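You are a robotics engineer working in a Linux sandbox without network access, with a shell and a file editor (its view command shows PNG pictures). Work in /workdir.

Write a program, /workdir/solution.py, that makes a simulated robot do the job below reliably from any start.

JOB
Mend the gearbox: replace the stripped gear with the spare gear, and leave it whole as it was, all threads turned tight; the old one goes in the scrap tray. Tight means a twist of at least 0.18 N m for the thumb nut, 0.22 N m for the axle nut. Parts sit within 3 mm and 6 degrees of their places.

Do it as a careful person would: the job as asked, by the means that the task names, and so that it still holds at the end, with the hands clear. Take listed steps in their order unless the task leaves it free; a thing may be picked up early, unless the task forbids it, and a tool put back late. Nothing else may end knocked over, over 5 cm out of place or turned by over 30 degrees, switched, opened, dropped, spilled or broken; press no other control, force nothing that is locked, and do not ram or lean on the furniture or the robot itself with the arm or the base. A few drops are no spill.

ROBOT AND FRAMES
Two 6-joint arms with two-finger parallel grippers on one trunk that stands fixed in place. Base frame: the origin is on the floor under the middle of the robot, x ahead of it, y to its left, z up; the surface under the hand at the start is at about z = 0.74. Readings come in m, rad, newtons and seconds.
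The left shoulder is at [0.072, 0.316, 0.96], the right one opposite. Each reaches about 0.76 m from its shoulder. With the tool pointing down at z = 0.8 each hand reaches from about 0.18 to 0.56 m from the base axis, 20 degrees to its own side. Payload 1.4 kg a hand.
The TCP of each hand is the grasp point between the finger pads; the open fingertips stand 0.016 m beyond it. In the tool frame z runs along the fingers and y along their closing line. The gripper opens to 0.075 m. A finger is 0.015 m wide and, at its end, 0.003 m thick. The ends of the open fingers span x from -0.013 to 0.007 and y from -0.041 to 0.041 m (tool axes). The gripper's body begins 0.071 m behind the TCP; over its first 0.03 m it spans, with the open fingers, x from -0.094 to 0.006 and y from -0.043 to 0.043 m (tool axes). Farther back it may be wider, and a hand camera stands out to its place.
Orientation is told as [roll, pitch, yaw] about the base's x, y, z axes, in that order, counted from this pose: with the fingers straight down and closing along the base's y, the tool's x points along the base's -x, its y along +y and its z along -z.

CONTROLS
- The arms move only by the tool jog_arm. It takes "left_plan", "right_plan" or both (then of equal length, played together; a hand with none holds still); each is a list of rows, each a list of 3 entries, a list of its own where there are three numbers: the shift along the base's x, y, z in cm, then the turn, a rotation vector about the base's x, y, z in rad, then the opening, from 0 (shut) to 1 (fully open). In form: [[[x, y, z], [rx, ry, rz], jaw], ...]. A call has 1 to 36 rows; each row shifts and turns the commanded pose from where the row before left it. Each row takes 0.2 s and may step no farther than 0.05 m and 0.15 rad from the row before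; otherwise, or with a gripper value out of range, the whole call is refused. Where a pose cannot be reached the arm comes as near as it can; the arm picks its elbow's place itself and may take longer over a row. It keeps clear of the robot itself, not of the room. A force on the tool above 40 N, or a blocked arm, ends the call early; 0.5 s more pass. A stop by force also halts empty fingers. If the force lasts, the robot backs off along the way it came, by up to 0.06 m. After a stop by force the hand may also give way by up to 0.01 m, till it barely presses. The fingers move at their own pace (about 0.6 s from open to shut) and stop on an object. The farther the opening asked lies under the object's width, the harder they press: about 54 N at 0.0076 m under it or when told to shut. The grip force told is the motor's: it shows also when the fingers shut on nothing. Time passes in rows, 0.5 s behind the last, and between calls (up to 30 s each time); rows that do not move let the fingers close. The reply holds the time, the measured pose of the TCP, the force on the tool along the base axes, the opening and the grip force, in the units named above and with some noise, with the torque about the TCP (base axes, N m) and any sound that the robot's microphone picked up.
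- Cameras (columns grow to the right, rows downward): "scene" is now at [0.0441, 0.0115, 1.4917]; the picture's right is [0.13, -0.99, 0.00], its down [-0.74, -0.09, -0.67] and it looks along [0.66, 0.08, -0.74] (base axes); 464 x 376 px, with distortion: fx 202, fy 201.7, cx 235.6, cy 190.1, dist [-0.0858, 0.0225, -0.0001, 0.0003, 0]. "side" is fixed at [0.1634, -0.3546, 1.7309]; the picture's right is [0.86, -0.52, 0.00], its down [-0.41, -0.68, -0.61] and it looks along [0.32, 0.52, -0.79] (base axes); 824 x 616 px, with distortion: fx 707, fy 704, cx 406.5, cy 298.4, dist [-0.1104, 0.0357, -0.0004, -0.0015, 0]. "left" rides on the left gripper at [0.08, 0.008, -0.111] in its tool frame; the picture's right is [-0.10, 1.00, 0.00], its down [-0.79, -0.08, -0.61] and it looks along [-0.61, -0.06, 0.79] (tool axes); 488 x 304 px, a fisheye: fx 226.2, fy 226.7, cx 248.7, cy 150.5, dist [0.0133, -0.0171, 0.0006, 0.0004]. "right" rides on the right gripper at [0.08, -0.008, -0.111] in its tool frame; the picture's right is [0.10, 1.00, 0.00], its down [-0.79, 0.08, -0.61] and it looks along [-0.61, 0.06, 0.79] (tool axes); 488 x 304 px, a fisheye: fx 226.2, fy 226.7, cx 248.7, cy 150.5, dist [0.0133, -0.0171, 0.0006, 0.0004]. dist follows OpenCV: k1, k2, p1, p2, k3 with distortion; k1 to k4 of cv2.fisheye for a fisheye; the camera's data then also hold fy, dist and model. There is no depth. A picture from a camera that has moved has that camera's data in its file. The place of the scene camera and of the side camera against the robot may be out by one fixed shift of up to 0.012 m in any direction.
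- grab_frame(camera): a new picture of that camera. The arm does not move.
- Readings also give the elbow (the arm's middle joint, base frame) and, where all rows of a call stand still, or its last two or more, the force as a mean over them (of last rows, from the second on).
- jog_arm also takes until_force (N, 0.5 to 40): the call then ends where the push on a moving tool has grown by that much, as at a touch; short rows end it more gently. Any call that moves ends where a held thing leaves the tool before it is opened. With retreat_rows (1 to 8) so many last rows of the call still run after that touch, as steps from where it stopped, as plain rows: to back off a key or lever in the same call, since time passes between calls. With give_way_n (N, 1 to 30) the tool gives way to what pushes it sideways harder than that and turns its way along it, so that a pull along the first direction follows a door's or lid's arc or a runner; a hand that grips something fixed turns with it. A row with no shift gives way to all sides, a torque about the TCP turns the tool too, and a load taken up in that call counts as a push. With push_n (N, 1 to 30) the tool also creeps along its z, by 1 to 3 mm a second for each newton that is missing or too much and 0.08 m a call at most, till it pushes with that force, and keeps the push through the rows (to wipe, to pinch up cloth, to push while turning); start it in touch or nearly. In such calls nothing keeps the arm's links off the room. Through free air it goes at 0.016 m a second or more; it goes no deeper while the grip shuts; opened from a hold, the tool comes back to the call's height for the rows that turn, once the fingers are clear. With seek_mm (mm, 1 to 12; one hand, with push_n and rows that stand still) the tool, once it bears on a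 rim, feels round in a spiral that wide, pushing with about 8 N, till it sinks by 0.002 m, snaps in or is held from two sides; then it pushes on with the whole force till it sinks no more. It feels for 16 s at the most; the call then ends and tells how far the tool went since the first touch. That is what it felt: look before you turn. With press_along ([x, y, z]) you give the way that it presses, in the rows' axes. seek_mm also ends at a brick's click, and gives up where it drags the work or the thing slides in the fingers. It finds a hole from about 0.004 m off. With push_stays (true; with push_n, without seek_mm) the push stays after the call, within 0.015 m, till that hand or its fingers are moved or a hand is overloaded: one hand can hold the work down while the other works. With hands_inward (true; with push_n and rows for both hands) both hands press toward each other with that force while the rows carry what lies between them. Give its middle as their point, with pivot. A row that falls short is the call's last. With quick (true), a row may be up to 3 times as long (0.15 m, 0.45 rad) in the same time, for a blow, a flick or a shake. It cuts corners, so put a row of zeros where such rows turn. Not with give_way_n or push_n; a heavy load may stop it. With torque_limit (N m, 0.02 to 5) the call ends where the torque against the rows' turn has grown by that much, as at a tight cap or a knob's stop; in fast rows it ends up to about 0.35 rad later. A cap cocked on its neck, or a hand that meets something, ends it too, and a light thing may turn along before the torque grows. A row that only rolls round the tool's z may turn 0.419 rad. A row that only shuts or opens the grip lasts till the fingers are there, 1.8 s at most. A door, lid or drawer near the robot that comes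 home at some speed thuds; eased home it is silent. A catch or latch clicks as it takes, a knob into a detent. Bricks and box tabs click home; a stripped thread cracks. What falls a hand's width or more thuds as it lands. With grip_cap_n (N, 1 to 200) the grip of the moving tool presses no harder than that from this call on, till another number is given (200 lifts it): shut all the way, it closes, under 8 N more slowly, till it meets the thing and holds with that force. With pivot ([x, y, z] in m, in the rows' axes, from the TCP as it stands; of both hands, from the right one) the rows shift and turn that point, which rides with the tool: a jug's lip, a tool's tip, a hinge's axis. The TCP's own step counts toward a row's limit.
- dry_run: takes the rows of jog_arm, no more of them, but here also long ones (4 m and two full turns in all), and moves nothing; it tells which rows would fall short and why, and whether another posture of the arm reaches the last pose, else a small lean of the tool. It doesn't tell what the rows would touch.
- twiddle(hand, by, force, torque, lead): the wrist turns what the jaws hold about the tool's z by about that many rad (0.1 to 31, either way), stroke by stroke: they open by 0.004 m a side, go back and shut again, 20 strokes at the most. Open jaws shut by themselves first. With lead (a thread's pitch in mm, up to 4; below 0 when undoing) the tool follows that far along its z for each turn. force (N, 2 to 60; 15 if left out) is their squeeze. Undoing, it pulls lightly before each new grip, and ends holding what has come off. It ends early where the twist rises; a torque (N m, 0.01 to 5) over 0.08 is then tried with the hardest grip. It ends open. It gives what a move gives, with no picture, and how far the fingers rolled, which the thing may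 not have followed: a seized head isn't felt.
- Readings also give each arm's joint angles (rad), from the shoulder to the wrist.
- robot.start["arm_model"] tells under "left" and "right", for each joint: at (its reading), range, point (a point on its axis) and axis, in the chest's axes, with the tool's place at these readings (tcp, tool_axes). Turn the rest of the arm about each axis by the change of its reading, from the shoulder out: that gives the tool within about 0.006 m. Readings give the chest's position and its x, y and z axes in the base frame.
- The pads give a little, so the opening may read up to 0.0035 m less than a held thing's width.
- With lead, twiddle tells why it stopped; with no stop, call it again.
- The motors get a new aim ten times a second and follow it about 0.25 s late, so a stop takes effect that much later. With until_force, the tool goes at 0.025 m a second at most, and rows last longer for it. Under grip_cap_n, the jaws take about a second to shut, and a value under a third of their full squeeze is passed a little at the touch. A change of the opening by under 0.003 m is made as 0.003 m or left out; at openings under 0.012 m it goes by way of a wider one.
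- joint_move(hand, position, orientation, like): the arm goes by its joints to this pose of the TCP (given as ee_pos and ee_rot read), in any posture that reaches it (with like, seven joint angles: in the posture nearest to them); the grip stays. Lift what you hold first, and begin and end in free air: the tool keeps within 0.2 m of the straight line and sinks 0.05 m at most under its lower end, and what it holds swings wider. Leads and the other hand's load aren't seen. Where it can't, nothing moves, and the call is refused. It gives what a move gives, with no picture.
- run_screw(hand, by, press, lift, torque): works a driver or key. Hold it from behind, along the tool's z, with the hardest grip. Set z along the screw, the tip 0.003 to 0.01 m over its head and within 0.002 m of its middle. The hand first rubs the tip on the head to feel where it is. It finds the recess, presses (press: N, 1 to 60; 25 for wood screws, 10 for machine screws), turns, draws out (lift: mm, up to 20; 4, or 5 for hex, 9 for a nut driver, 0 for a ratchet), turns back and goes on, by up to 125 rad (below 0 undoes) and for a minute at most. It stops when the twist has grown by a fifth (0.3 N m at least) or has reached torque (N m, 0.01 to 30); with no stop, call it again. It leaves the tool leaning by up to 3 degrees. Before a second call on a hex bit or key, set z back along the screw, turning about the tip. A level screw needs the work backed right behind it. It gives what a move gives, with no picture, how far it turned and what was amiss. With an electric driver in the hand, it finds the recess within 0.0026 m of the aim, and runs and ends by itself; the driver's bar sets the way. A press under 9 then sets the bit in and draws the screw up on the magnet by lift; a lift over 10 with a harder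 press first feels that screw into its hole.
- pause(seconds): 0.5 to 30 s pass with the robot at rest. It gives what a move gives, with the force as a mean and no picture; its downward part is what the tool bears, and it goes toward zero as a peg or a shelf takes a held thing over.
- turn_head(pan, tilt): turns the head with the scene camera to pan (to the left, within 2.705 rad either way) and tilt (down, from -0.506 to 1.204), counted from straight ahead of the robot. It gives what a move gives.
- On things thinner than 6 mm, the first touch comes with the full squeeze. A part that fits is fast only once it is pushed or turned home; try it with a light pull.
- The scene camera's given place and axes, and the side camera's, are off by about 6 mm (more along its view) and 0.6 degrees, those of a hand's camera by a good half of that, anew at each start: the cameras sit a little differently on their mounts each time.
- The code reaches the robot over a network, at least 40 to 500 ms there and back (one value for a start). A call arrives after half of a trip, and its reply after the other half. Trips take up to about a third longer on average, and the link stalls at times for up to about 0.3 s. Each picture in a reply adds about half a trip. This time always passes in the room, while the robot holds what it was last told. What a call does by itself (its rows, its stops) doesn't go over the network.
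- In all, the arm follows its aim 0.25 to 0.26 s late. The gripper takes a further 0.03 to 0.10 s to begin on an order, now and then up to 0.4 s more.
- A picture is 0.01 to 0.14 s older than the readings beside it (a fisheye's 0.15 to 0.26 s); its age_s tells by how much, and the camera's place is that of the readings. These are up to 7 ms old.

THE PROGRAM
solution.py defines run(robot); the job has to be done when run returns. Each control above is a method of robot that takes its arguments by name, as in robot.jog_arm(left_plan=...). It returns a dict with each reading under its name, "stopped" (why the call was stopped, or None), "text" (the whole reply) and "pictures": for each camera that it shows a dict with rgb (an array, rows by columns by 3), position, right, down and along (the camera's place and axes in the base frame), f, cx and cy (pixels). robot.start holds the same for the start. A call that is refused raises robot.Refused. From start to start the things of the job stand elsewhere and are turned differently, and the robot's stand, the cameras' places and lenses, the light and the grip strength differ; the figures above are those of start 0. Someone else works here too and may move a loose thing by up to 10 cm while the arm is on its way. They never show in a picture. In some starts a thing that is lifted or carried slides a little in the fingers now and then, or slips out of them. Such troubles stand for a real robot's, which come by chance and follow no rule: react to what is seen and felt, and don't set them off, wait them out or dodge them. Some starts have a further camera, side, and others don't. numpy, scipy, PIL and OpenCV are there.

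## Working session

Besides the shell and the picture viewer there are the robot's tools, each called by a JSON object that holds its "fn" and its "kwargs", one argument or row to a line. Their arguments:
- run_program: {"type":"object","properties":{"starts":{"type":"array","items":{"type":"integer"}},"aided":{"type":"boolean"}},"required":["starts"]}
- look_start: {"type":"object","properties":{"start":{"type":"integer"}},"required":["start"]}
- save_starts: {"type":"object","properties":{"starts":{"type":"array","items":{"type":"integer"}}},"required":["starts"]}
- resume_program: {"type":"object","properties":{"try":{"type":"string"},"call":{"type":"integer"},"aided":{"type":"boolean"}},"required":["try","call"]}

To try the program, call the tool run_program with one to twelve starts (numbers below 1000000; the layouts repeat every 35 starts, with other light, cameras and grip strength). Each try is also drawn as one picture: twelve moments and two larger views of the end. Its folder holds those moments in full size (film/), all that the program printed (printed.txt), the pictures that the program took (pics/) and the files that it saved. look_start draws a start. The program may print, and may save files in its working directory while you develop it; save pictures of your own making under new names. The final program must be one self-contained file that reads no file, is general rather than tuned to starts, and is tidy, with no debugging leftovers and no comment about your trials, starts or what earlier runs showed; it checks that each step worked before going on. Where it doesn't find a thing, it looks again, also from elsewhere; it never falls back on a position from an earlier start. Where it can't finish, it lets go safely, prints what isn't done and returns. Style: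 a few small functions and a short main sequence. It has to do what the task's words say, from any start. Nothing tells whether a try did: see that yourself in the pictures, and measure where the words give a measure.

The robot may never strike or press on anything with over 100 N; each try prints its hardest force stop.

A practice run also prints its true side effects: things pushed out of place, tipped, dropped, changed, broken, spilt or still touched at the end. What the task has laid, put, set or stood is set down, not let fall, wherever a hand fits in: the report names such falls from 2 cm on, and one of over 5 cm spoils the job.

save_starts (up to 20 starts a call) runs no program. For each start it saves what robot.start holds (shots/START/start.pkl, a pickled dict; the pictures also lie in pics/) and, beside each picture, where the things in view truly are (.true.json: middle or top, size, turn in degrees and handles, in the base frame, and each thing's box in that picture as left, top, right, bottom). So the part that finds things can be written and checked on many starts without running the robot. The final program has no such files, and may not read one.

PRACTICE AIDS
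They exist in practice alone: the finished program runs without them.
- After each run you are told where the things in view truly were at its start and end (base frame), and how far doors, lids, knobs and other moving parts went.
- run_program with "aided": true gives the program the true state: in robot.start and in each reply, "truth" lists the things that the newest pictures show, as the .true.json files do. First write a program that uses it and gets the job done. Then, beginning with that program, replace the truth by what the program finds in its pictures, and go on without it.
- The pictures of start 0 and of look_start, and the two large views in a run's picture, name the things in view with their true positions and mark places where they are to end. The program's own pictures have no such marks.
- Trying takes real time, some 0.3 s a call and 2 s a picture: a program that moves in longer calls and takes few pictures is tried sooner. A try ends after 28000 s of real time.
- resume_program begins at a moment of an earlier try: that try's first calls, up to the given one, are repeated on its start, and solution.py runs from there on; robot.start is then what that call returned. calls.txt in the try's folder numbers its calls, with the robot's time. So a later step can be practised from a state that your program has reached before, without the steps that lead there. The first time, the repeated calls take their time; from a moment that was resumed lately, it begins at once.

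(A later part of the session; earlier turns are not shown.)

```bash
cd /workdir; cat src/job.py
```

```text
from bench import *


# ---------------------------------------------------------------- finding the things

TRAY_FLOOR = 0.004
TIGHT = 0.44  # N m as read, with the wrist's friction


def gearbox_poses(bench, view):
    """Where the gearbox may stand: under something like its axle nut, turned so that its bridge lies on red."""
    nut, bridge = bench.parts['axle nut'], bench.parts['bridge']
    level = np.array([0, 0, nut.seat[2, 3]])
    end = apply(bridge.seat, np.array([[x, y, 0.01] for x in (-0.015, 0.015) for y in np.linspace(-0.09, -0.03, 7)]))
    for _, T in likely_poses(view, nut, np.array([0.5, view.T[1, 3], TABLE_Z]) + level, 0.25, backdrop=ANY):
        poses = [upright(T[:3, 3] - level, yaw) for yaw in np.radians(np.arange(0, 360, 3))]
        red = [view.likeness[view.pixels(view.project(apply(G, end)))][:, RED].mean() for G in poses]
        yield poses[np.argmax(ndimage.gaussian_filter1d(red, 2, mode='wrap'))]


def find_gearbox(bench):
    arm, whole = bench.left, [part for part in bench.parts.values() if part.name not in ('spare gear', 'tray')]
    for y in (0.26, 0.1, 0.34):
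        bench.travel(arm, hand_pose([0.41, y, 0.99], 0, 0.35))
        view = arm.view()
        for T in list(gearbox_poses(bench, view)):
            bench.mounted, arm.error = whole, np.zeros(6)
            for part in whole:
                part.T = T @ part.seat
            bench.fit(view, arm, None, LOST, WIDE)
            if (bench.gearbox_found() or 0) > SEEN:
                return
        bench.mounted, arm.error = [], np.zeros(6)
        for part in whole:
            part.T = None
    raise Failed('the gearbox was not found')


def square_up(bench):
    """Look at the gearbox from several places, and set its pose so that the hand's way between them agrees."""
    arm, seen, read = bench.left, [], []
    for offset in ([-0.04, -0.05, 0.2], [-0.04, 0.05, 0.2], [-0.04, -0.05, 0.2], [-0.04, -0.16, 0.2]):
        bench.travel(arm, hand_pose(bench.frame.T[:3, 3] + offset, 0, 0.15))
        view = arm.view()
        bench.fit(view, arm, None, LOST, WIDE)
        for part in bench.mounted:
            if not part.is_long:
                find_turn(view, part, bench.standing(part))
        bench.fit(view, arm)
        if (bench.gearbox_found() or 0) > SEEN:
            seen.append(apply(inv(bench.frame.T), arm.tool[:3, 3])[:2] @ [1, 1j])
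            read.append(arm.reading[:2, 3] @ [1, 1j])
        if len(seen) > 1:
            yaw = np.angle(np.vdot(np.array(seen) - np.mean(seen), np.array(read) - np.mean(read)))
            origin = np.mean(read) - np.mean(seen) * np.exp(1j * yaw)
            change = upright([origin.real, origin.imag, TABLE_Z], yaw) @ inv(bench.frame.T)
            arm.correct(change @ arm.tool)
            for part in bench.mounted:
                part.T = change @ part.T
    if len(seen) < 3:
        raise Failed('the gearbox could not be measured')


def wake(bench, arm):
    """Raise the open hand and learn how its camera sits."""
    arm.resync()
    bench.move(arm, raised(arm.tool, 0.97 - arm.tool[2, 3]))
    sign = np.sign(arm.chain.points[0, 1])
    for y, yaw in ((0.2, -0.9), (0.12, -1.4), (0.3, -0.3)):
        bench.move(arm, hand_pose([0.28, y * sign, 0.97], yaw * sign))
        if arm.calibrate() > SEEN:
            return
    raise Failed(f'the {arm.side} camera does not show the fingers')


def views_of_table(bench):
    """Pictures of the table from the head and, from more and more places, from the left hand."""
    scene = lambda: View(bench.robot.grab_frame(camera='scene')['pictures']['scene'])
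    yield scene()
    if not bench.held:
        for x, y, yaw in ((-0.02, 0, 0), (-0.12, -0.15, -0.5), (-0.15, 0.05, 0.8), (-0.2, -0.1, 0), (0, -0.2, 0.8)):
            bench.travel(bench.left, hand_pose(bench.frame.T[:3, 3] + [x, y, 0.22], yaw, 0.15))
            yield bench.look(bench.left)
            yield scene()
    for pan in (0.4, -0.4, 0.0):
        bench.robot.turn_head(pan=pan, tilt=1.0)
        yield scene()


def whereabouts(bench, part):
    """Poses that a loose part may have: the last one known, then what ever more pictures suggest."""
    if part.T is not None:
        yield part.T
    part.T = None
    for view in views_of_table(bench):
        for score, T in likely_poses(view, part, np.array([0.5, 0.1, TABLE_Z]), 0.45):
            if score > 0.35 and all(norm(T[:2, 3] - p.T[:2, 3]) > 0.02 for p in bench.standing(part)):
                yield T
                part.T = None
    raise Failed(f'the {part.name} was not found')


def sight(bench, arm, part):
    """Whether a picture from where the hand is shows the loose part, where it was thought to be or near there."""
    view, guess = bench.look(arm), part.T
    error = arm.error
    nearby = [T for _, T in likely_poses(view, part, guess[:3, 3], 0.12)
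              if all(norm(T[:2, 3] - p.T[:2, 3]) > 0.02 for p in bench.standing(part))]
    for part.T in [guess] + nearby:
        arm.error = error
        bench.fit(view, arm, part, TRACKED if arm is bench.left else LOST)
        find_turn(view, part, bench.standing(part))
        arm.error = error
        bench.fit(view, arm, part, TRACKED if arm is bench.left else LOST)
        if part.found > SEEN and part.shown > 15:
            return True
    arm.error, part.T = error, guess
    return False


# ---------------------------------------------------------------- taking from the table and setting down

def has_room(bench, arm, part, tool, heights):
    """Whether the open hand fits at this pose, short of the table's unknown far side and left end."""
    X = apply(tool, hand_points(part.opening))
    bounds = np.maximum(bench.frame.T[:2, 3] + [0.1, 0.24], tool[:2, 3] + 0.05)
    return (clears(heights, X, 0.008) and np.all(X[:, :2] < bounds) and X[-45:, 2].min() > TABLE_Z + 0.012
            and arm.shortfall(tool) < 0.01 and arm.shortfall(raised(tool, 0.04), 0.05) < 0.03)


def grasp_yaw(bench, arm, lean, part, T, heights, either_way=False):
    """The handiest yaw for gripping a part that stands at T in the way it has to be held on its seat, if there is one."""
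    bearing, period = arm.chain.bearing(T[:3, 3]), min(part.period or 0.25, np.pi * (2 - either_way))
    first = wrapped(yaw_of(T) + bench.hand_yaw(part) - yaw_of(bench.seat(part)) - bearing, period)
    for off in sorted(first + period * np.arange(-8, 9), key=abs):
        if abs(off) < 2 and has_room(bench, arm, part, grasp_pose(part, T[:3, 3], bearing + off, lean), heights):
            return bearing + off


def holds(bench):
    """Arms and leans of the fingers, the handiest first."""
    arms = bench.left, bench.right
    return [(arm, np.radians(lean)) for leans in ((0, 30, 42), (52,)) for arm in arms for lean in leans]


def choose_grasp(bench, part, arm, lean):
    """Arm, yaw and lean for taking a part from the table, and whether that is the hold wished for."""
    heights = height_map(bench.standing(part), 0.006)
    for a, slant, makeshift in [(arm, lean, False)] + [(*hold, True) for hold in holds(bench)]:
        yaw = grasp_yaw(bench, a, slant, part, part.T, heights, makeshift)
        if yaw is not None:
            return a, yaw, slant, not makeshift


def make_way(bench, arm):
    """Have the other arm out of this one's way."""
    other = bench.right if arm is bench.left else bench.left
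    if norm(other.tool[:2, 3] - [0.3, other.chain.points[0, 1]]) > 0.03:
        bench.rest(other)


def locate(bench, part, arm, lean=0.0):
    """Find a loose part and stand a hand over it; return how that hand is to take it."""
    for part.T in whereabouts(bench, part):
        for _ in range(3):
            grasp, guess = choose_grasp(bench, part, arm, lean), part.T
            if grasp is None:
                break
            hand, yaw, slant, _ = grasp
            make_way(bench, hand)
            hand.opening = part.opening
            bench.travel(hand, raised(grasp_pose(part, guess[:3, 3], yaw, slant), 0.035))
            if not sight(bench, hand, part):
                break
            grasp = choose_grasp(bench, part, arm, lean)
            if grasp and grasp[0] is hand and grasp[2] == slant and abs(grasp[1] - yaw) < 0.15 \
                    and norm(part.T[:2, 3] - guess[:2, 3]) < 0.01:
                return grasp


def come_to(bench, arm, goal):
    bench.move(arm, goal, speed=0.006)
    bench.trim(arm, goal, 0.0015)


def take(bench, arm, part):
    arm.grip(0, grip_cap_n=200)
    bench.hold(arm, part)


def fetch(bench, part, arm, lean=0.0):
    """Take a part from the table with this arm and lean, by way of another spot if it can't be had so where it is."""
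    for _ in range(3):
        hand, yaw, slant, as_wished = locate(bench, part, arm, lean)
        come_to(bench, hand, grasp_pose(part, part.T[:3, 3], yaw, slant))
        take(bench, hand, part)
        bench.move(hand, raised(hand.tool, 0.025), speed=0.01)
        if as_wished:
            return
        park(bench, hand, arm, lean)
    raise Failed(f'the {part.name} could not be gripped as needed')


def free_spot(bench, arm, next_arm, next_lean):
    """A pose on the table in which the held part can be left, and taken again with that arm and lean.

    It is near by, and only for a hand-over in the strip that both arms reach."""
    part, handing_over = bench.held, bench.right in (arm, next_arm)
    wide, close = (height_map(bench.standing(), margin) for margin in (0.028, 0.014))
    here, end = apply(arm.tool, arm.point), 0.09 if handing_over else 0.6
    spots = [np.array([x, y, TABLE_Z]) for x in np.arange(0.28, 0.5, 0.02) for y in np.arange(-0.16, end, 0.02)]
    foot, turn = underside(part), yaw_of(inv(bench.in_hand))
    for p in sorted(spots, key=lambda p: norm(p - here) + 2 * max(0, (0.04 if handing_over else 0.16) - p[1])):
        for off in (0, 0.5, -0.5, 1, -1, 1.5, -1.5):
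            T = upright(p, arm.chain.bearing(p) + off - turn)
            X = apply(T, foot)
            if (X[:, 0].min() > 0.245 and X[:, 1].max() < bench.frame.T[1, 3] + 0.24 and clears(wide, X, 1)
                    and has_room(bench, arm, part, T @ inv(bench.in_hand), close)
                    and grasp_yaw(bench, next_arm, next_lean, part, T, close) is not None):
                return T
    raise Failed(f'there is no free spot for the {part.name}')


def set_down(bench, arm, T):
    """From just above, lower the held part to the pose T and leave it there."""
    part = bench.held
    for depth in (0.004, 0.009, 0.014):
        goal = raised(T, -depth) @ inv(bench.in_hand)
        bench.move(arm, goal, speed=0.006)
        if arm.tool[2, 3] > goal[2, 3] + 0.002:
            break
    stands = arm.tool @ bench.in_hand
    if stands[2, 3] > T[2, 3] + 0.008:
        bench.move(arm, raised(arm.tool, 0.03), speed=0.01)
        raise Failed(f'something is in the way of the {part.name}')
    part.T = upright([*stands[:2, 3], T[2, 3]], yaw_of(stands))
    bench.let_go(arm, part)


def check_hold(bench, arm):
    """See how the held part sits in the fingers, in which it may have turned or slid."""
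    part, view, best = bench.held, bench.look(arm), (-1, None)
    for slide in (0, 0.005, 0.01):
        part.T = arm.tool @ pose([0, 0, slide]) @ bench.in_hand
        examine(bench, view, part, IN_HAND)
        best = max(best, (part.found, part.T), key=lambda entry: entry[0])
        if part.found > SEEN:
            break
    bench.in_hand = inv(arm.tool) @ best[1]
    arm.point = bench.in_hand[:3, 3].copy()


def park(bench, arm, next_arm, next_lean=0.0):
    T = free_spot(bench, arm, next_arm, next_lean)
    bench.travel(arm, raised(T, 0.022) @ inv(bench.in_hand))
    check_hold(bench, arm)
    set_down(bench, arm, T)


# ---------------------------------------------------------------- off and on the gearbox

def lift_off(bench):
    """Draw the held part up till it is clear of what it sat on."""
    arm, part = bench.left, bench.held
    top = bench.frame.T[2, 3] + part.clear + 0.006
    bench.move(arm, raised(arm.tool, top - apply(arm.tool, arm.point)[2]), speed=0.008)
    if apply(arm.tool, arm.point)[2] < top - 0.005:
        bench.move(arm, raised(arm.tool, 0.008), speed=0.008)
    if apply(arm.tool, arm.point)[2] < top - 0.005:
        raise Failed(f'the {part.name} does not come off')


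def approach(bench, part, yaw):
    """Bring the open left hand round a part that is on its pin."""
    arm = bench.left
    make_way(bench, arm)
    arm.opening, goal = part.opening, grasp_pose(part, part.T[:3, 3], yaw)
    bench.travel(arm, raised(goal, 0.025))
    bench.look(arm)
    come_to(bench, arm, goal)


def examine(bench, view, part, slack):
    """Fit one part to a picture whose camera is placed already; whether it shows there."""
    others, part.slack = bench.standing(part), slack
    align(view, [part], others, view.T[:3, 3], np.zeros(6))
    if not part.is_long:
        find_turn(view, part, others)
        align(view, [part], others, view.T[:3, 3], np.zeros(6))
    return part.found > SEEN and part.shown > 15


def height_on_pin(bench, part):
    """How far above its seat a part is on its pin, as the left hand sees it from where it is; None if it is not there."""
    bench.mounted = [p for p in bench.mounted if p is not part]
    seat, part.T, best = bench.seat(part), None, (0, None)
    view = bench.look(bench.left)
    for height in np.arange(0, part.clear - part.seat[2, 3], 0.005):
        part.T = raised(seat, height)
        if examine(bench, view, part, ON_PIN) and part.found > best[0]:
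            best = part.found, part.T
        if best[0] > 0.6:
            break
    part.T = best[1]
    return None if part.T is None else part.T[2, 3] - seat[2, 3]


TRIES = [(0, 0, 0), (0, 0, 0), (0, 0, 1), (0, 0, -1), (1, 0, 0), (-1, 0, 0), (0, 1, 0), (0, -1, 0),
         (1, 1, 2), (-1, -1, -2), (1, -1, 1), (-1, 1, -1), (2, 0, 0), (-2, 0, 0), (0, 2, 0), (0, -2, 0)]


def seat_for_held(bench, hand_yaw):
    """The held part's pose on its seat: in mesh with its neighbour, and turned so that the hand comes nearest to this yaw."""
    part, seat = bench.held, bench.seat(bench.held)
    if part.mesh:
        driver = bench.parts[part.mesh[0]]
        seat = seat @ upright(yaw=part.mesh[1] * wrapped(yaw_of(driver.T) - yaw_of(bench.seat(driver)), driver.period))
    turn = wrapped(hand_yaw - yaw_of(seat @ inv(bench.in_hand)))
    return seat @ upright(yaw=turn - (wrapped(turn, part.period) if part.period and not part.pitch else 0))


def lower_onto(bench, hand_yaw):
    """Lower the held part down its pin, to its seat or a nut to its thread; where it catches, lift, look and aim anew."""
    arm, part, seat = bench.left, bench.held, seat_for_held(bench, hand_yaw)
    height = lambda: (arm.tool @ bench.in_hand)[2, 3] - seat[2, 3]
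    level = bench.frame.T[2, 3] + part.clear - seat[2, 3] + 0.004
    bench.travel(arm, raised(seat, level + 0.012) @ inv(bench.in_hand))
    check_hold(bench, arm)
    seat = seat_for_held(bench, hand_yaw)
    for x, y, turn in TRIES:
        offset = upright([0.0009 * x, 0.0009 * y, 0], 0.0009 * turn / part.radius)
        aim = lambda h: raised(seat @ offset, h) @ inv(bench.in_hand)
        bench.move(arm, aim(level), speed=0.005)
        bench.look(arm)
        arm.point = bench.in_hand[:3, 3].copy()
        bench.trim(arm, aim(height()), 0.0006)
        while True:
            target = max(height() - 0.014, part.run - 0.004)
            bench.move(arm, aim(target), speed=0.004)
            if height() < part.run + 0.002:
                part.T = raised(seat, part.run)
                return
            if height() > target + 0.004:
                break
        level = height() + 0.003
        bench.move(arm, aim(level + 0.003), speed=0.005)
    raise Failed(f'the {part.name} does not go on')


# ---------------------------------------------------------------- nuts

def stroke_span(bench, part):
    """The ends of the widest span of yaws through which the hand can turn a nut, as nearly upright as the arm allows."""
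    top = bench.seat(part)[:3, 3] + [0, 0, part.run]
    yaws = yaw_of(bench.frame.T) + np.radians(np.arange(part.sweep[0], part.sweep[1] + 1, 5))
    miss = np.array([bench.left.shortfall(grasp_pose(part, top, yaw)) for yaw in yaws])
    for tolerance, least in ((0.005, 13), (0.02, 11), (0.04, 7), (0.08, 5)):
        spans, count = ndimage.label(miss < tolerance)
        span = max((yaws[spans == k + 1] for k in range(count)), key=len, default=[])
        if len(span) >= least:
            return span[0], span[-1]
    raise Failed(f'the {part.name} is out of reach')


def arc(T, centre, angle):
    """The poses, row by row, in which a hand at T turns about an upright axis."""
    return [twist(np.r_[0, 0, 0, 0, 0, a], centre) @ T for a in np.linspace(0, angle, int(abs(angle) / 0.115) + 2)[1:]]


def stroke(arm, part, angle, press, pull, **options):
    """Shut on a nut and turn it, with the command lower by press on the way and higher by pull at the end."""
    poses = arc(raised(arm.tool, -press), part.T[:3, 3], angle)
    poses += [raised(poses[-1], pull * k) for k in (0.5, 1) if pull]
    arm.opening = 0
    arm.queue([arm.aim] * 2)
    return arm.follow(arm.joints(poses), grip_cap_n=200, **options)


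def swing_back(bench, part, yaw, bias):
    """Open and go round the nut to this yaw, aiming off by bias; return how to aim off next time."""
    arm, centre = bench.left, part.T[:3, 3]
    goal, bearing = grasp_pose(part, centre, yaw), arm.chain.bearing(centre)
    angle = wrapped(yaw - bearing) - wrapped(yaw_of(arm.tool) - bearing)
    arm.resync()
    arm.opening = part.opening
    arm.queue([arm.aim] * 2)
    poses = arc(grasp_pose(part, centre, yaw - angle), centre, angle)
    if not arm.follow(arm.joints([pose(bias * (i + 1) / len(poses)) @ T for i, T in enumerate(poses)])):
        raise Failed(f'the hand was stopped at the {part.name}: {arm.stopped}')
    bench.look(arm)
    miss = (goal - arm.tool)[:3, 3]
    bench.trim(arm, goal, 0.002, 0.003)
    return np.clip(bias + 0.7 * miss, -0.008, 0.008)


def unscrew(bench, part):
    """Undo a nut stroke by stroke, with a light pull after each, and end holding it."""
    arm, bias, (first, last) = bench.left, np.zeros(3), stroke_span(bench, part)
    approach(bench, part, first)
    bench.mounted = [p for p in bench.mounted if p is not part]
    top, step = bench.seat(part)[2, 3] + part.run, part.pitch * (last - first) / (2 * np.pi)
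    for _ in range(int(1.6 * part.run / step)):
        start = arm.tool
        if stroke(arm, part, last - first, 0, 0.008) and arm.tool[2, 3] > start[2, 3] + 0.005 \
                and part.T[2, 3] > top - 0.002:
            part.T = arm.tool @ inv(start) @ part.T
            return bench.hold(arm, part)
        part.T = raised(part.T, min(step, top - part.T[2, 3]))
        bias = swing_back(bench, part, first, bias)
    raise Failed(f'the {part.name} does not come off its thread')


def tighten(arm, part, room):
    """Grip a nut and turn it on in small steps, through room at most; whether its twist grew to TIGHT."""
    arm.grip(0, grip_cap_n=200)
    start, torques = arm.reading, [0.0]
    for angle in np.arange(0.07, min(room, 0.9), 0.05):
        arm.play([twist(np.r_[0, 0, 0, 0, 0, -angle], part.T[:3, 3]) @ start] * 2)
        torques.append(arm.torque[2])
        if min(torques[-2:]) > TIGHT:
            return True
        if arm.stopped or angle > 0.2 and max(torques) < 0.2:
            break
    return False


def screw_on(bench, part):
    """Set the held nut on its thread, run it down and turn it tight."""
    arm, bias, (last, first) = bench.left, np.zeros(3), stroke_span(bench, part)
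    lower_onto(bench, first)
    bench.held, arm.point = None, np.zeros(3)
    bottom, step = bench.seat(part)[2, 3], part.pitch * (first - last) / (2 * np.pi)
    for _ in range(int(1.6 * part.run / step)):
        start = arm.tool
        ran_free = stroke(arm, part, last - first, 0.002, 0, torque_limit=0.25)
        turned = -wrapped(yaw_of(arm.tool) - yaw_of(start) - (last - first) / 2) - (last - first) / 2
        part.T = raised(part.T, -min(part.pitch * turned / (2 * np.pi), part.T[2, 3] - bottom))
        bias = swing_back(bench, part, first, bias)
        if not ran_free and part.T[2, 3] < bottom + part.run / 2:
            if tighten(arm, part, first - last):
                return bench.let_go(arm, part)
            swing_back(bench, part, first, np.zeros(3))
    raise Failed(f'the {part.name} does not get tight')


# ---------------------------------------------------------------- the job

def survey(bench):
    """Wake both arms, and find the gearbox, the spare gear and the tray."""
    for arm in (bench.right, bench.left):
        wake(bench, arm)
    bench.rest(bench.right)
    find_gearbox(bench)
    square_up(bench)
    bench.travel(bench.left, hand_pose([0.26, bench.frame.T[1, 3] + 0.1, 0.97], 0))
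    for name in ('tray', 'spare gear'):
        bench.parts[name].T = next(whereabouts(bench, bench.parts[name]))


def overlook(bench):
    """Put the open left hand where its camera shows the whole gearbox."""
    make_way(bench, bench.left)
    bench.left.opening = OPEN
    bench.travel(bench.left, hand_pose(bench.frame.T[:3, 3] + [-0.04, -0.04, 0.2], 0, 0.15))


def take_off(bench, part):
    """Take a part off the gearbox and end holding it; False if it lies elsewhere already."""
    if part not in bench.mounted:
        overlook(bench)
        if height_on_pin(bench, part) is None:
            return False
    if part.pitch:
        unscrew(bench, part)
    else:
        approach(bench, part, bench.hand_yaw(part))
        take(bench, bench.left, part)
    lift_off(bench)
    return True


def put_aside(bench, part):
    if not take_off(bench, part):
        fetch(bench, part, bench.left)
    park(bench, bench.left, bench.left)


def way_into_tray(bench, part, T):
    """Arm, yaw and lean with which a part can be stood at T."""
    heights = height_map(bench.standing(part, bench.parts['tray']), 0.006)
    for arm, lean in holds(bench):
        yaw = grasp_yaw(bench, arm, lean, part, T, heights)
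        if yaw is not None:
            return arm, yaw, lean
    raise Failed('the scrap tray is out of reach')


def scrap(bench, part):
    """Take the stripped gear off and stand it in the tray, with a new grip if the left hand can't reach there as it is."""
    tray = bench.parts['tray']
    holder = bench.left if take_off(bench, part) else None
    for tray.T in whereabouts(bench, tray):
        for _ in range(3):
            guess = raised(tray.T, TRAY_FLOOR)
            arm, yaw, lean = way_into_tray(bench, part, guess)
            if holder is not arm or abs(lean_of(inv(bench.in_hand)) - lean) > 0.2:
                if holder:
                    park(bench, holder, arm, lean)
                fetch(bench, part, arm, lean)
                holder = arm
            turn = yaw - yaw_of(inv(bench.in_hand))
            bench.travel(arm, raised(upright(guess[:3, 3], turn), 0.045) @ inv(bench.in_hand))
            check_hold(bench, arm)
            if not sight(bench, arm, tray):
                break
            if norm(tray.T[:2, 3] - guess[:2, 3]) < 0.012:
                return set_down(bench, arm, raised(upright(tray.T[:3, 3], turn), TRAY_FLOOR))


def put_on(bench, part):
    """Fetch a part, put it on its seat, a nut turned tight, and see that it sits there."""
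    arm = bench.left
    if part.T is not None and norm(part.T[:2, 3] - bench.seat(part)[:2, 3]) > 0.03 or not take_off(bench, part):
        fetch(bench, part, arm)
    if part.pitch:
        screw_on(bench, part)
    else:
        lower_onto(bench, bench.hand_yaw(part))
        bench.let_go(arm, part)
    height = height_on_pin(bench, part)
    if height is None or height > 0.0025:
        raise Failed(f'the {part.name} is not on its seat')
    part.T = upright(bench.seat(part)[:3, 3], yaw_of(bench.seat(part) if part.is_long else part.T))
    bench.mounted.append(part)


def free_hands(bench):
    """Set down what is held, open both hands and raise them from the work."""
    for arm in (bench.left, bench.right):
        arm.resync()
        if bench.held and abs(arm.width - bench.held.width) < 0.005:
            if arm is bench.left and norm((apply(arm.tool, arm.point) - bench.seat(bench.held)[:3, 3])[:2]) < 0.01:
                lift_off(bench)
            park(bench, arm, arm)
        arm.grip(min(OPEN, max(arm.width + 0.015, 0.04)))
        if arm.tool[2, 3] < 0.92:
            bench.move(arm, raised(arm.tool, 0.03), speed=0.01)


def insist(bench, step, *parts):
    """Do a step, beginning it anew a few times if something goes wrong."""
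    for tries_left in (3, 2, 1, 0):
        try:
            return step(bench, *parts)
        except Failed as trouble:
            if not tries_left:
                raise
            print(f'Trying again: {trouble}.')
            free_hands(bench)


def mend(bench):
    parts = bench.parts
    over_the_gear = [parts[name] for name in ('output gear', 'bridge', 'far thumb nut', 'near thumb nut',
                                              'wheel', 'spacer', 'axle nut')]
    insist(bench, survey)
    for part in reversed(over_the_gear):
        insist(bench, put_aside, part)
    insist(bench, scrap, parts['stripped gear'])
    for part in [parts['spare gear']] + over_the_gear:
        insist(bench, put_on, part)
    bench.rest(bench.left)
```

```bash
cd /workdir; cat dev.py; echo ------; cat solution.py; echo ------; cat ov.py; echo -----; cat tmp/tplan.py; ls runs | tail -8; cat list.txt | head -50
```

```text
"""development helpers: logging, checkpoints"""
import sys,pickle,os,time
sys.path.insert(0,'/workdir/src')
import numpy as np
np.set_printoptions(precision=1,suppress=True,linewidth=220)
TRUE={'wheel':'drive wheel','near thumb nut':'thumb nut','far thumb nut':'thumb nut','bridge':'bearing bridge','tray':'scrap tray'}
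class Logged:
    def __init__(s,robot,n=0): s.r=robot;s.start=robot.start;s.Refused=robot.Refused;s.log=[];s.n=n;s.views=[];s.truth=None;s.last=None
    def __getattr__(s,name):
        if name.startswith('__'): raise AttributeError(name)
        def f(**k):
            r=getattr(s.r,name)(**k);s.n+=1;s.log.append((s.n,name,k,{a:b for a,b in r.items() if a!='pictures'}))
            if r.get('pictures'): s.pic=list(r['pictures'].values())[0]
            if 'time_s' in r and 'left_ee_pos' in r: s.last=r
            if r.get('truth'): s.truth=r['truth']
            return r
        return f
def extra(r):
    return ' | '.join(l for l in r['text'].split('\n') if not l.startswith(('left_','right_','chest','head','time_s','left joints allow','right joints allow')))
def attach(b,robot): b.robot=b.left.robot=b.right.robot=robot
def save(b,tag=''):
    r=b.robot;attach(b,None);pickle.dump((b,r.n),open(f'state_{r.n}.pkl','wb'));attach(b,r);print('checkpoint',tag,r.n)
def load(robot,path):
    b,n=pickle.load(open('/workdir/runs/'+path,'rb'));attach(b,Logged(robot,n))
    import parts
    for k,p in parts.make_parts().items():
        o=b.parts[k].__dict__
        o.update({a:v for a,v in p.__dict__.items() if a not in('T','slack','shown','found')})
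    if 'left_ee_pos' in robot.start: b.left.read(robot.start);b.right.read(robot.start)
    return b
def record(b,arm,view,tag=''):
    b.robot.views.append(dict(n=b.robot.n,tag=tag,pic=b.robot.pic,T=view.T,tool=arm.tool,side=arm.side,mount=arm.mount,width=arm.width,poses={k:p.T for k,p in b.parts.items()},
        mounted=[p.name for p in b.mounted],held=b.held and b.held.name,found={k:(p.shown,p.found) for k,p in b.parts.items()},truth=b.robot.truth))
def truth(b,name):
    return [(np.array(t.get('centre',t.get('top')))*1e3,t.get('yaw'),t.get('tilt')) for t in (b.robot.truth or []) if t['name']==TRUE.get(name,name)]
def dump(b): pickle.dump((b.robot.log,b.robot.views),open('log.pkl','wb'))
def trace(b):
    """print and record every fit and every move"""
    import bench,arm as A
    def short(b,arm):
        s=''
        if b.held:
            T=arm.tool@b.in_hand;d=A.difference(T,b.seat(b.held))*1e3
            s=' off %s'%d if A.norm(d[:2])<15 else ' at %s'%(T[:3,3]*1e3)
        else: s=' tcp %s yaw %.0f'%((arm.tool[:3,3]-(b.frame.T[:3,3] if b.frame.T is not None else 0))*1e3,np.degrees(A.yaw_of(arm.tool)))
        return s
    if getattr(bench.Bench,'traced',0): return
    bench.Bench.traced=1
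    fit0,move0,nudge0,grip0=bench.Bench.fit,bench.Bench.move,A.Arm.nudge,A.Arm.grip
    head=lambda:'%d t%.0f'%(b.robot.n,b.robot.last['time_s'] if b.robot.last else 0)
    def fit(s,view,arm,part=None,*a,**k):
        fit0(s,view,arm,part,*a,**k)
        if s.robot.views and s.robot.views[-1]['n']==s.robot.n: s.robot.views.pop()
        record(s,arm,view,s.held.name if s.held else part.name if part else '')
        g=s.gearbox_found() if arm is s.left else None
        print(head(),' fit',arm.side[0],'err',arm.error*1e3,'box %s'%(g and round(g,2)),*['%s %d/%.2f'%(p.name,p.shown,p.found) for p in(part,s.held) if p],
              ('hand %s %s'%(s.in_hand[:3,3]*1e3,s.in_hand[:2,2]*1e3)+short(s,arm) if s.held else ''),(part.T[:2,3]*1e3,round(np.degrees(A.yaw_of(part.T)))) if part else '',truth(s,(part or s.held).name) if part or s.held else '')
    def move(s,arm,*p,**k):
        try: move0(s,arm,*p,**k)
        finally: print(head(),' move',arm.side[0],short(s,arm),'miss',(arm.tool[:3,3]-p[-1][:3,3])*1e3,'F',arm.force,'w %.1f'%(arm.width*1e3),extra(s.robot.last)[:150])
    def nudge(arm,sh): nudge0(arm,sh);print(head(),' nudge',sh[:2]*1e3,short(b,arm))
    def grip(arm,o,**k): grip0(arm,o,**k);print(head(),' grip %.0f w %.1f'%(o*1e3,arm.width*1e3),short(b,arm),extra(b.robot.last)[:150])
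    bench.Bench.fit,bench.Bench.move,A.Arm.nudge,A.Arm.grip=fit,move,nudge,grip
def steps(b,job):
    """print and checkpoint around the job's steps"""
    import arm as A
    if getattr(job,'wrapped_steps',0): return
    job.wrapped_steps=1
    def wrap(name,keep=False):
        f=getattr(job,name)
        def g(*a,**k):
            print('>>',name,*[x.name for x in a if hasattr(x,'name')],flush=True)
            r=f(*a,**k)
            if keep:
                save(b,name+' '+' '.join(x.name for x in a if hasattr(x,'name')));print('   real time',time.strftime('%H:%M:%S'),*[(x.name,x.T is not None and x.T[:3,3]*1e3,truth(b,x.name)) for x in a if hasattr(x,'name')])
            elif name in('sight','height_on_pin','tighten','stroke_span'): print('<<',name,r,a[-2].torque if name=='tighten' and 0 else '')
            return r
        setattr(job,name,g)
    for n in('survey','put_aside','scrap','put_on'): wrap(n,True)
    for n in('find_gearbox','square_up','fetch','park','lower_onto','sight','height_on_pin','tighten','free_hands','stroke_span','set_down','lift_off'): wrap(n)
    s0,c0,h0=job.stroke,A.Arm.calibrate,job.check_hold
    def stroke(arm,part,*a,**k):
        z=arm.tool[2,3];r=s0(arm,part,*a,**k)
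        print(b.robot.n,' stroke yaw %.0f rise %.1f h %.1f'%(np.degrees(A.yaw_of(arm.tool)),(arm.tool[2,3]-z)*1e3,(part.T-b.seat(part))[2,3]*1e3),'nut',(A.inv(arm.tool)@part.T)[:3,3]*1e3,'F',arm.force,'Mz %.2f w %.1f'%(arm.torque[2],arm.width*1e3),extra(b.robot.last)[:70],[(float(t[0][2]),t[1]) for t in truth(b,part.name) if A.norm(t[0][:2]/1e3-part.T[:2,3])<.02]);return r
    def calibrate(arm):
        r=c0(arm);print(b.robot.n,' calibrate',arm.side,round(r,2),A.difference(arm.mount,A.MOUNTS[arm.side])*1e3);return r
    def check_hold(bench,arm):
        h0(bench,arm);p=b.held;T=arm.tool@b.in_hand
        print('   hold',p.name,'%d/%.2f'%(p.shown,p.found),b.in_hand[:3,3]*1e3,b.in_hand[:2,2]*1e3,'at',T[:3,3]*1e3,round(np.degrees(A.yaw_of(T))),truth(b,p.name))
    job.stroke,A.Arm.calibrate,job.check_hold=stroke,calibrate,check_hold
------
import sys;sys.path.insert(0,'/workdir')
from dev import *
import job
from job import *
def run(robot):
    b=Bench(Logged(robot));trace(b);steps(b,job)
    try:
        for arm in (b.right,b.left): print(arm.side,arm.tool[:3,3]*1e3)
        insist(b,job.survey)
        for k,p in b.parts.items(): print(k,p.T[:3,3]*1e3,round(np.degrees(yaw_of(p.T)),1),truth(b,k))
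        for n in('axle nut',): insist(b,job.put_aside,b.parts[n])
    finally:
        dump(b)
------
"""python3 ov.py run scale cols tags|numbers [crop] -> tmp/a.png pictures with the model's edges"""
import sys,pickle;sys.path.insert(0,'/workdir/src')
from bench import *
import glob,importlib.util
spec=importlib.util.spec_from_file_location('mont','/workdir/mont.py');M=importlib.util.module_from_spec(spec);spec.loader.exec_module(M)
class Fake:
    def __init__(s,pic): s.pic=pic
    def grab_frame(s,camera): return {'pictures':{camera:s.pic}}
def view_of(r):
    a=Arm.__new__(Arm);a.robot=Fake(r['pic']);a.side=r['side'];a.mount=r['mount'];a.width=r['width']
    a.__class__=type('A',(Arm,),{'tool':r['tool']});return a.view()
def parts_of(r):
    P=make_parts()
    for k,T in r['poses'].items(): P[k].T=T
    return P
def overlay(view,parts,scale=2,crop=None,dots=True):
    im=(255*np.clip(view.rgb[...,::-1]/235,0,1)**.7).astype(np.uint8);im=cv2.resize(im,None,fx=scale,fy=scale,interpolation=cv2.INTER_CUBIC)
    if dots:
        fr=cv2.resize(view.free,None,fx=scale,fy=scale,interpolation=cv2.INTER_NEAREST);im[cv2.morphologyEx(fr,cv2.MORPH_GRADIENT,np.ones((2,2)))>0]=(255,0,255)
        X,n,sides,weight,_=visible_edges(view,parts,[])
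        if len(X):
            w,t=match(*find_edges(view,X,n,sides,2),np.zeros(len(X)),.6)
            for p,ww in zip(view.project(X),w): cv2.circle(im,tuple(np.round(((p+.5)*scale-.5)*16).astype(int)),12,(0,255,0) if ww>.5 else (0,0,255) if ww<.2 else (0,160,255),-1,cv2.LINE_AA,4)
    if crop: im=im[int(crop[1]*scale):int(crop[3]*scale),int(crop[0]*scale):int(crop[2]*scale)]
    return im
if __name__=='__main__':
    log,views=pickle.load(open(glob.glob(f'runs/{sys.argv[1]}*/log.pkl')[0],'rb'))
    sel=sys.argv[4].split(',');views=[r for r in views if r['tag'] in sel or str(r['n']) in sel or sel==['all'] or any('-' in s and s[0].isdigit() and int(s.split('-')[0])<=r['n']<=int(s.split('-')[1]) for s in sel)]
    crop=(134,30,364,240) if 'crop' in sys.argv else None
    M.mont([overlay(view_of(r),[p for p in parts_of(r).values() if p.T is not None],float(sys.argv[2]),crop,'plain' not in sys.argv) for r in views],'tmp/a.png',int(sys.argv[3]),1,labels=[f"{r['n']} {r['tag']}" for r in views])
-----
import sys;sys.path.insert(0,'/workdir/src')
from job import *
import pickle,json,glob,time
class Rb: pass
def things(s):
    T={}
    for f in glob.glob(f'/workdir/shots/{s}/pics/*.true.json'):
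        for t in json.load(open(f))['things']:
            T.setdefault(t['name'],t)
    return T
ims=[]
for s in (list(map(int,sys.argv[1:])) or range(35)):
    r=Rb();r.start=pickle.load(open(f'/workdir/shots/{s}/start.pkl','rb'));b=Bench(r);P=b.parts;T=things(s)
    c=lambda t:t.get('centre',t.get('top'))
    b.frame.T=upright([*c(T['drive wheel'])[:2],.74])
    for p in P.values(): p.T=b.seat(p)
    if 'spare gear' in T: P['spare gear'].T=upright([*c(T['spare gear'])[:2],.74])
    else: P['spare gear'].T=None
    P['tray'].T=upright([*c(T['scrap tray'])[:2],.74],np.radians(T['scrap tray']['yaw']))
    t0=time.time();out=[]
    def hold(p,arm,yaw,lean=0):
        tool=grasp_pose(p,p.T[:3,3],yaw,lean);arm.reading=tool;b.held=p;b.in_hand=inv(tool)@p.T;arm.point=b.in_hand[:3,3].copy()
    def drop(arm,T): b.held.T=T;b.held=None;arm.point=np.zeros(3)
    D=lambda a:int(round(np.degrees(a)))
    try:
        for n in('axle nut','spacer','wheel','near thumb nut','far thumb nut','bridge','output gear'):
            p=P[n];hold(p,b.left,stroke_span(b,p)[1] if p.pitch else b.hand_yaw(p));drop(b.left,free_spot(b,b.left,b.left,0))
        p=P['stripped gear'];hold(p,b.left,b.hand_yaw(p))
        arm,yaw,lean=way_into_tray(b,p,raised(P['tray'].T,.004));out.append(f'tray {arm.side} {D(yaw)} lean {D(lean)}')
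        if arm is not b.left or lean: drop(b.left,free_spot(b,b.left,arm,lean));out.append(str(p.T[:2,3].round(2)))
        im=height_map(b.standing(),0);b.held=None;p.T=raised(P['tray'].T,.004)
        for n in('spare gear','output gear','bridge','far thumb nut','near thumb nut','wheel','spacer','axle nut'):
            p=P[n];g=choose_grasp(b,p,b.left,0)
            if g is None: out.append(n+' NO GRASP');continue
            if not g[3]:
                out.append(f'{n} relay {g[0].side} {D(g[1])} lean {D(g[2])}');hold(p,g[0],g[1],g[2]);drop(g[0],free_spot(b,g[0],b.left,0));out.append(str(p.T[:2,3].round(2)))
            p.T=b.seat(p)
        im=np.clip((im-.74)*2500+50*(im>.741),0,255).astype(np.uint8)[90:380,170:700][::-1,::-1].copy();cv2.putText(im,str(s),(5,20),0,.7,255,2);ims.append(np.pad(im,1,constant_values=128))
    except Failed as e:
        out.append('FAILED '+str(e));im=height_map(b.standing(),0);im=np.clip((im-.74)*2500+50*(im>.741),0,255).astype(np.uint8)[90:380,170:700][::-1,::-1].copy();ims.append(np.pad(im,1,constant_values=128));print({k:p.T[:2,3].round(2) for k,p in P.items()})
    print(s,b.frame.T[:2,3],'%.0fs'%(time.time()-t0),*out,flush=True)
while len(ims)%4: ims.append(ims[0]*0)
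cv2.imwrite('/workdir/tmp/a.png',cv2.resize(np.vstack([np.hstack(ims[i:i+4]) for i in range(0,len(ims),4)]),None,fx=.6,fy=.6,interpolation=cv2.INTER_AREA))
020_start0
021_start0
022_start0
023_start0
024_start0
025_start36
025_start39
025_start44
== 0 [0.1881, 0.5218, 0.8802] [0.3991, -0.3048, 0.8831] [0.127, 0.836] [0.0002, -0.0, 0.96] [('scene', (376, 464), 202.0), ('right', (304, 488), 226.2), ('left', (304, 488), 226.2), ('side', (616, 824), 707.0)]
    axle nut [0.507, 0.35, 0.891] [0.037, 0.039, 0.019] -90.0 [0.882, 0.901]
    bearing bridge [0.507, 0.317, 0.809] [0.189, 0.042, 0.01] -90.0 [0.804, 0.814]
    drive wheel [0.507, 0.35, 0.854] [0.118, 0.12, 0.036] -90.0 [0.836, 0.872]
    output gear [0.507, 0.35, 0.827] [0.064, 0.064, 0.078] -90.0 [0.788, 0.866]
    scrap tray [0.54, -0.203, 0.754] [0.13, 0.11, 0.028] -88.0 [0.74, 0.768]
    spacer [0.507, 0.35, 0.877] [0.029, 0.029, 0.009] -90.0 [0.873, 0.882]
    spare gear [0.614, 0.213, 0.754] [0.054, 0.054, 0.029] -5.0 [0.74, 0.769]
    stripped gear [0.507, 0.307, 0.786] [0.054, 0.054, 0.029] -90.0 [0.772, 0.801]
    thumb nut [0.507, 0.237, 0.821] [0.026, 0.026, 0.015] -90.0 [0.814, 0.829]
    thumb nut [0.507, 0.398, 0.821] [0.026, 0.026, 0.015] -90.0 [0.814, 0.829]
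== 1 [0.1741, 0.531, 0.8844] [0.4004, -0.2981, 0.8828] [0.086, 0.948] [-0.0002, -0.0001, 0.9601] [('scene', (376, 464), 246.5), ('right', (304, 488), 226.2), ('left', (304, 488), 226.2), ('side', (616, 824), 763.9)]
    axle nut [0.457, 0.35, 0.891] [0.037, 0.039, 0.019] -90.0 [0.882, 0.901]
    bearing bridge [0.457, 0.317, 0.809] [0.189, 0.042, 0.01] -90.0 [0.804, 0.814]
    drive wheel [0.457, 0.35, 0.854] [0.118, 0.12, 0.036] -90.0 [0.836, 0.872]
    output gear [0.457, 0.35, 0.827] [0.064, 0.064, 0.078] -90.0 [0.788, 0.866]
    scrap tray [0.618, -0.167, 0.754] [0.13, 0.11, 0.028] -106.0 [0.74, 0.768]
    spacer [0.457, 0.35, 0.877] [0.029, 0.029, 0.009] -90.0 [0.873, 0.882]
    spare gear [0.388, 0.234, 0.754] [0.054, 0.054, 0.029] -78.0 [0.74, 0.769]
    stripped gear [0.457, 0.307, 0.786] [0.054, 0.054, 0.029] -90.0 [0.772, 0.801]
    thumb nut [0.457, 0.237, 0.821] [0.026, 0.026, 0.015] -90.0 [0.814, 0.829]
    thumb nut [0.457, 0.398, 0.821] [0.026, 0.026, 0.015] -90.0 [0.814, 0.829]
== 2 [0.1837, 0.5253, 0.8886] [0.398, -0.3019, 0.8841] [0.227, 1.072] [-0.0001, 0.0001, 0.9601] [('scene', (376, 464), 204.2), ('right', (304, 488), 226.2), ('left', (304, 488), 226.2), ('side', (616, 824), 763.9)]
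    axle nut [0.457, 0.35, 0.891] [0.037, 0.039, 0.019] -90.0 [0.882, 0.901]
    bearing bridge [0.457, 0.317, 0.809] [0.189, 0.042, 0.01] -90.0 [0.804, 0.814]
    drive wheel [0.457, 0.35, 0.854] [0.118, 0.12, 0.036] -90.0 [0.836, 0.872]
    output gear [0.457, 0.35, 0.827] [0.064, 0.064, 0.078] -90.0 [0.788, 0.866]
    scrap tray [0.584, -0.185, 0.754] [0.13, 0.11, 0.028] -65.0 [0.74, 0.768]
    spacer [0.457, 0.35, 0.877] [0.029, 0.029, 0.009] -90.0 [0.873, 0.882]
    spare gear [0.601, 0.185, 0.754] [0.054, 0.054, 0.029] -179.0 [0.74, 0.769]
    stripped gear [0.457, 0.307, 0.786] [0.054, 0.054, 0.029] -90.0 [0.772, 0.801]
    thumb nut [0.457, 0.237, 0.821] [0.026, 0.026, 0.015] -90.0 [0.814, 0.829]
    thumb nut [0.457, 0.398, 0.821] [0.026, 0.026, 0.015] -90.0 [0.814, 0.829]
== 3 [0.1617, 0.5346, 0.8819] [0.3993, -0.2966, 0.8835] [0.307, 0.969] [0.0, -0.0001, 0.9598] [('scene', (376, 464), 218.4), ('right', (304, 488), 226.2), ('left', (304, 488), 226.2), ('side', (616, 824), 605.4)]
    axle nut [0.457, 0.4, 0.891] [0.037, 0.039, 0.019] -90.0 [0.882, 0.901]
    bearing bridge [0.457, 0.367, 0.809] [0.189, 0.042, 0.01] -90.0 [0.804, 0.814]
    drive wheel [0.457, 0.4, 0.854] [0.118, 0.12, 0.036] -90.0 [0.836, 0.872]
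    output gear [0.457, 0.4, 0.827] [0.064, 0.064, 0.078] -90.0 [0.788, 0.866]
    scrap tray [0.589, -0.101, 0.754] [0.13, 0.11, 0.028] -124.0 [0.74, 0.768]
    spacer [0.457, 0.4, 0.877] [0.029, 0.029, 0.009] -90.0 [0.873, 0.882]
    spare gear [0.459, 0.18, 0.754] [0.054, 0.054, 0.029] -82.0 [0.74, 0.769]
    stripped gear [0.457, 0.357, 0.786] [0.054, 0.054, 0.029] -90.0 [0.772, 0.801]
    thumb nut [0.457, 0.287, 0.821] [0.026, 0.026, 0.015] -90.0 [0.814, 0.829]
    thumb nut [0.457, 0.448, 0.821] [0.026, 0.026, 0.015] -90.0 [0.814, 0.829]
== 4 [0.3995, 0.2956, 0.8863] [0.3976, -0.3005, 0.883] [0.25, 0.887] [0.0, -0.0001, 0.9599] [('scene', (376, 464), 218.7), ('right', (304, 488), 226.2), ('left', (304, 488), 226.2), ('side', (616, 824), 557.7)]
    axle nut [0.507, 0.25, 0.891] [0.037, 0.039, 0.019] -90.0 [0.882, 0.901]
    bearing bridge [0.507, 0.217, 0.809] [0.189, 0.042, 0.01] -90.0 [0.804, 0.814]
    drive wheel [0.507, 0.25, 0.854] [0.118, 0.12, 0.036] -90.0 [0.836, 0.872]
    output gear [0.507, 0.25, 0.827] [0.064, 0.064, 0.078] -90.0 [0.788, 0.866]
    scrap tray [0.625, -0.177, 0.754] [0.13, 0.11, 0.028] -107.0 [0.74, 0.768]
```

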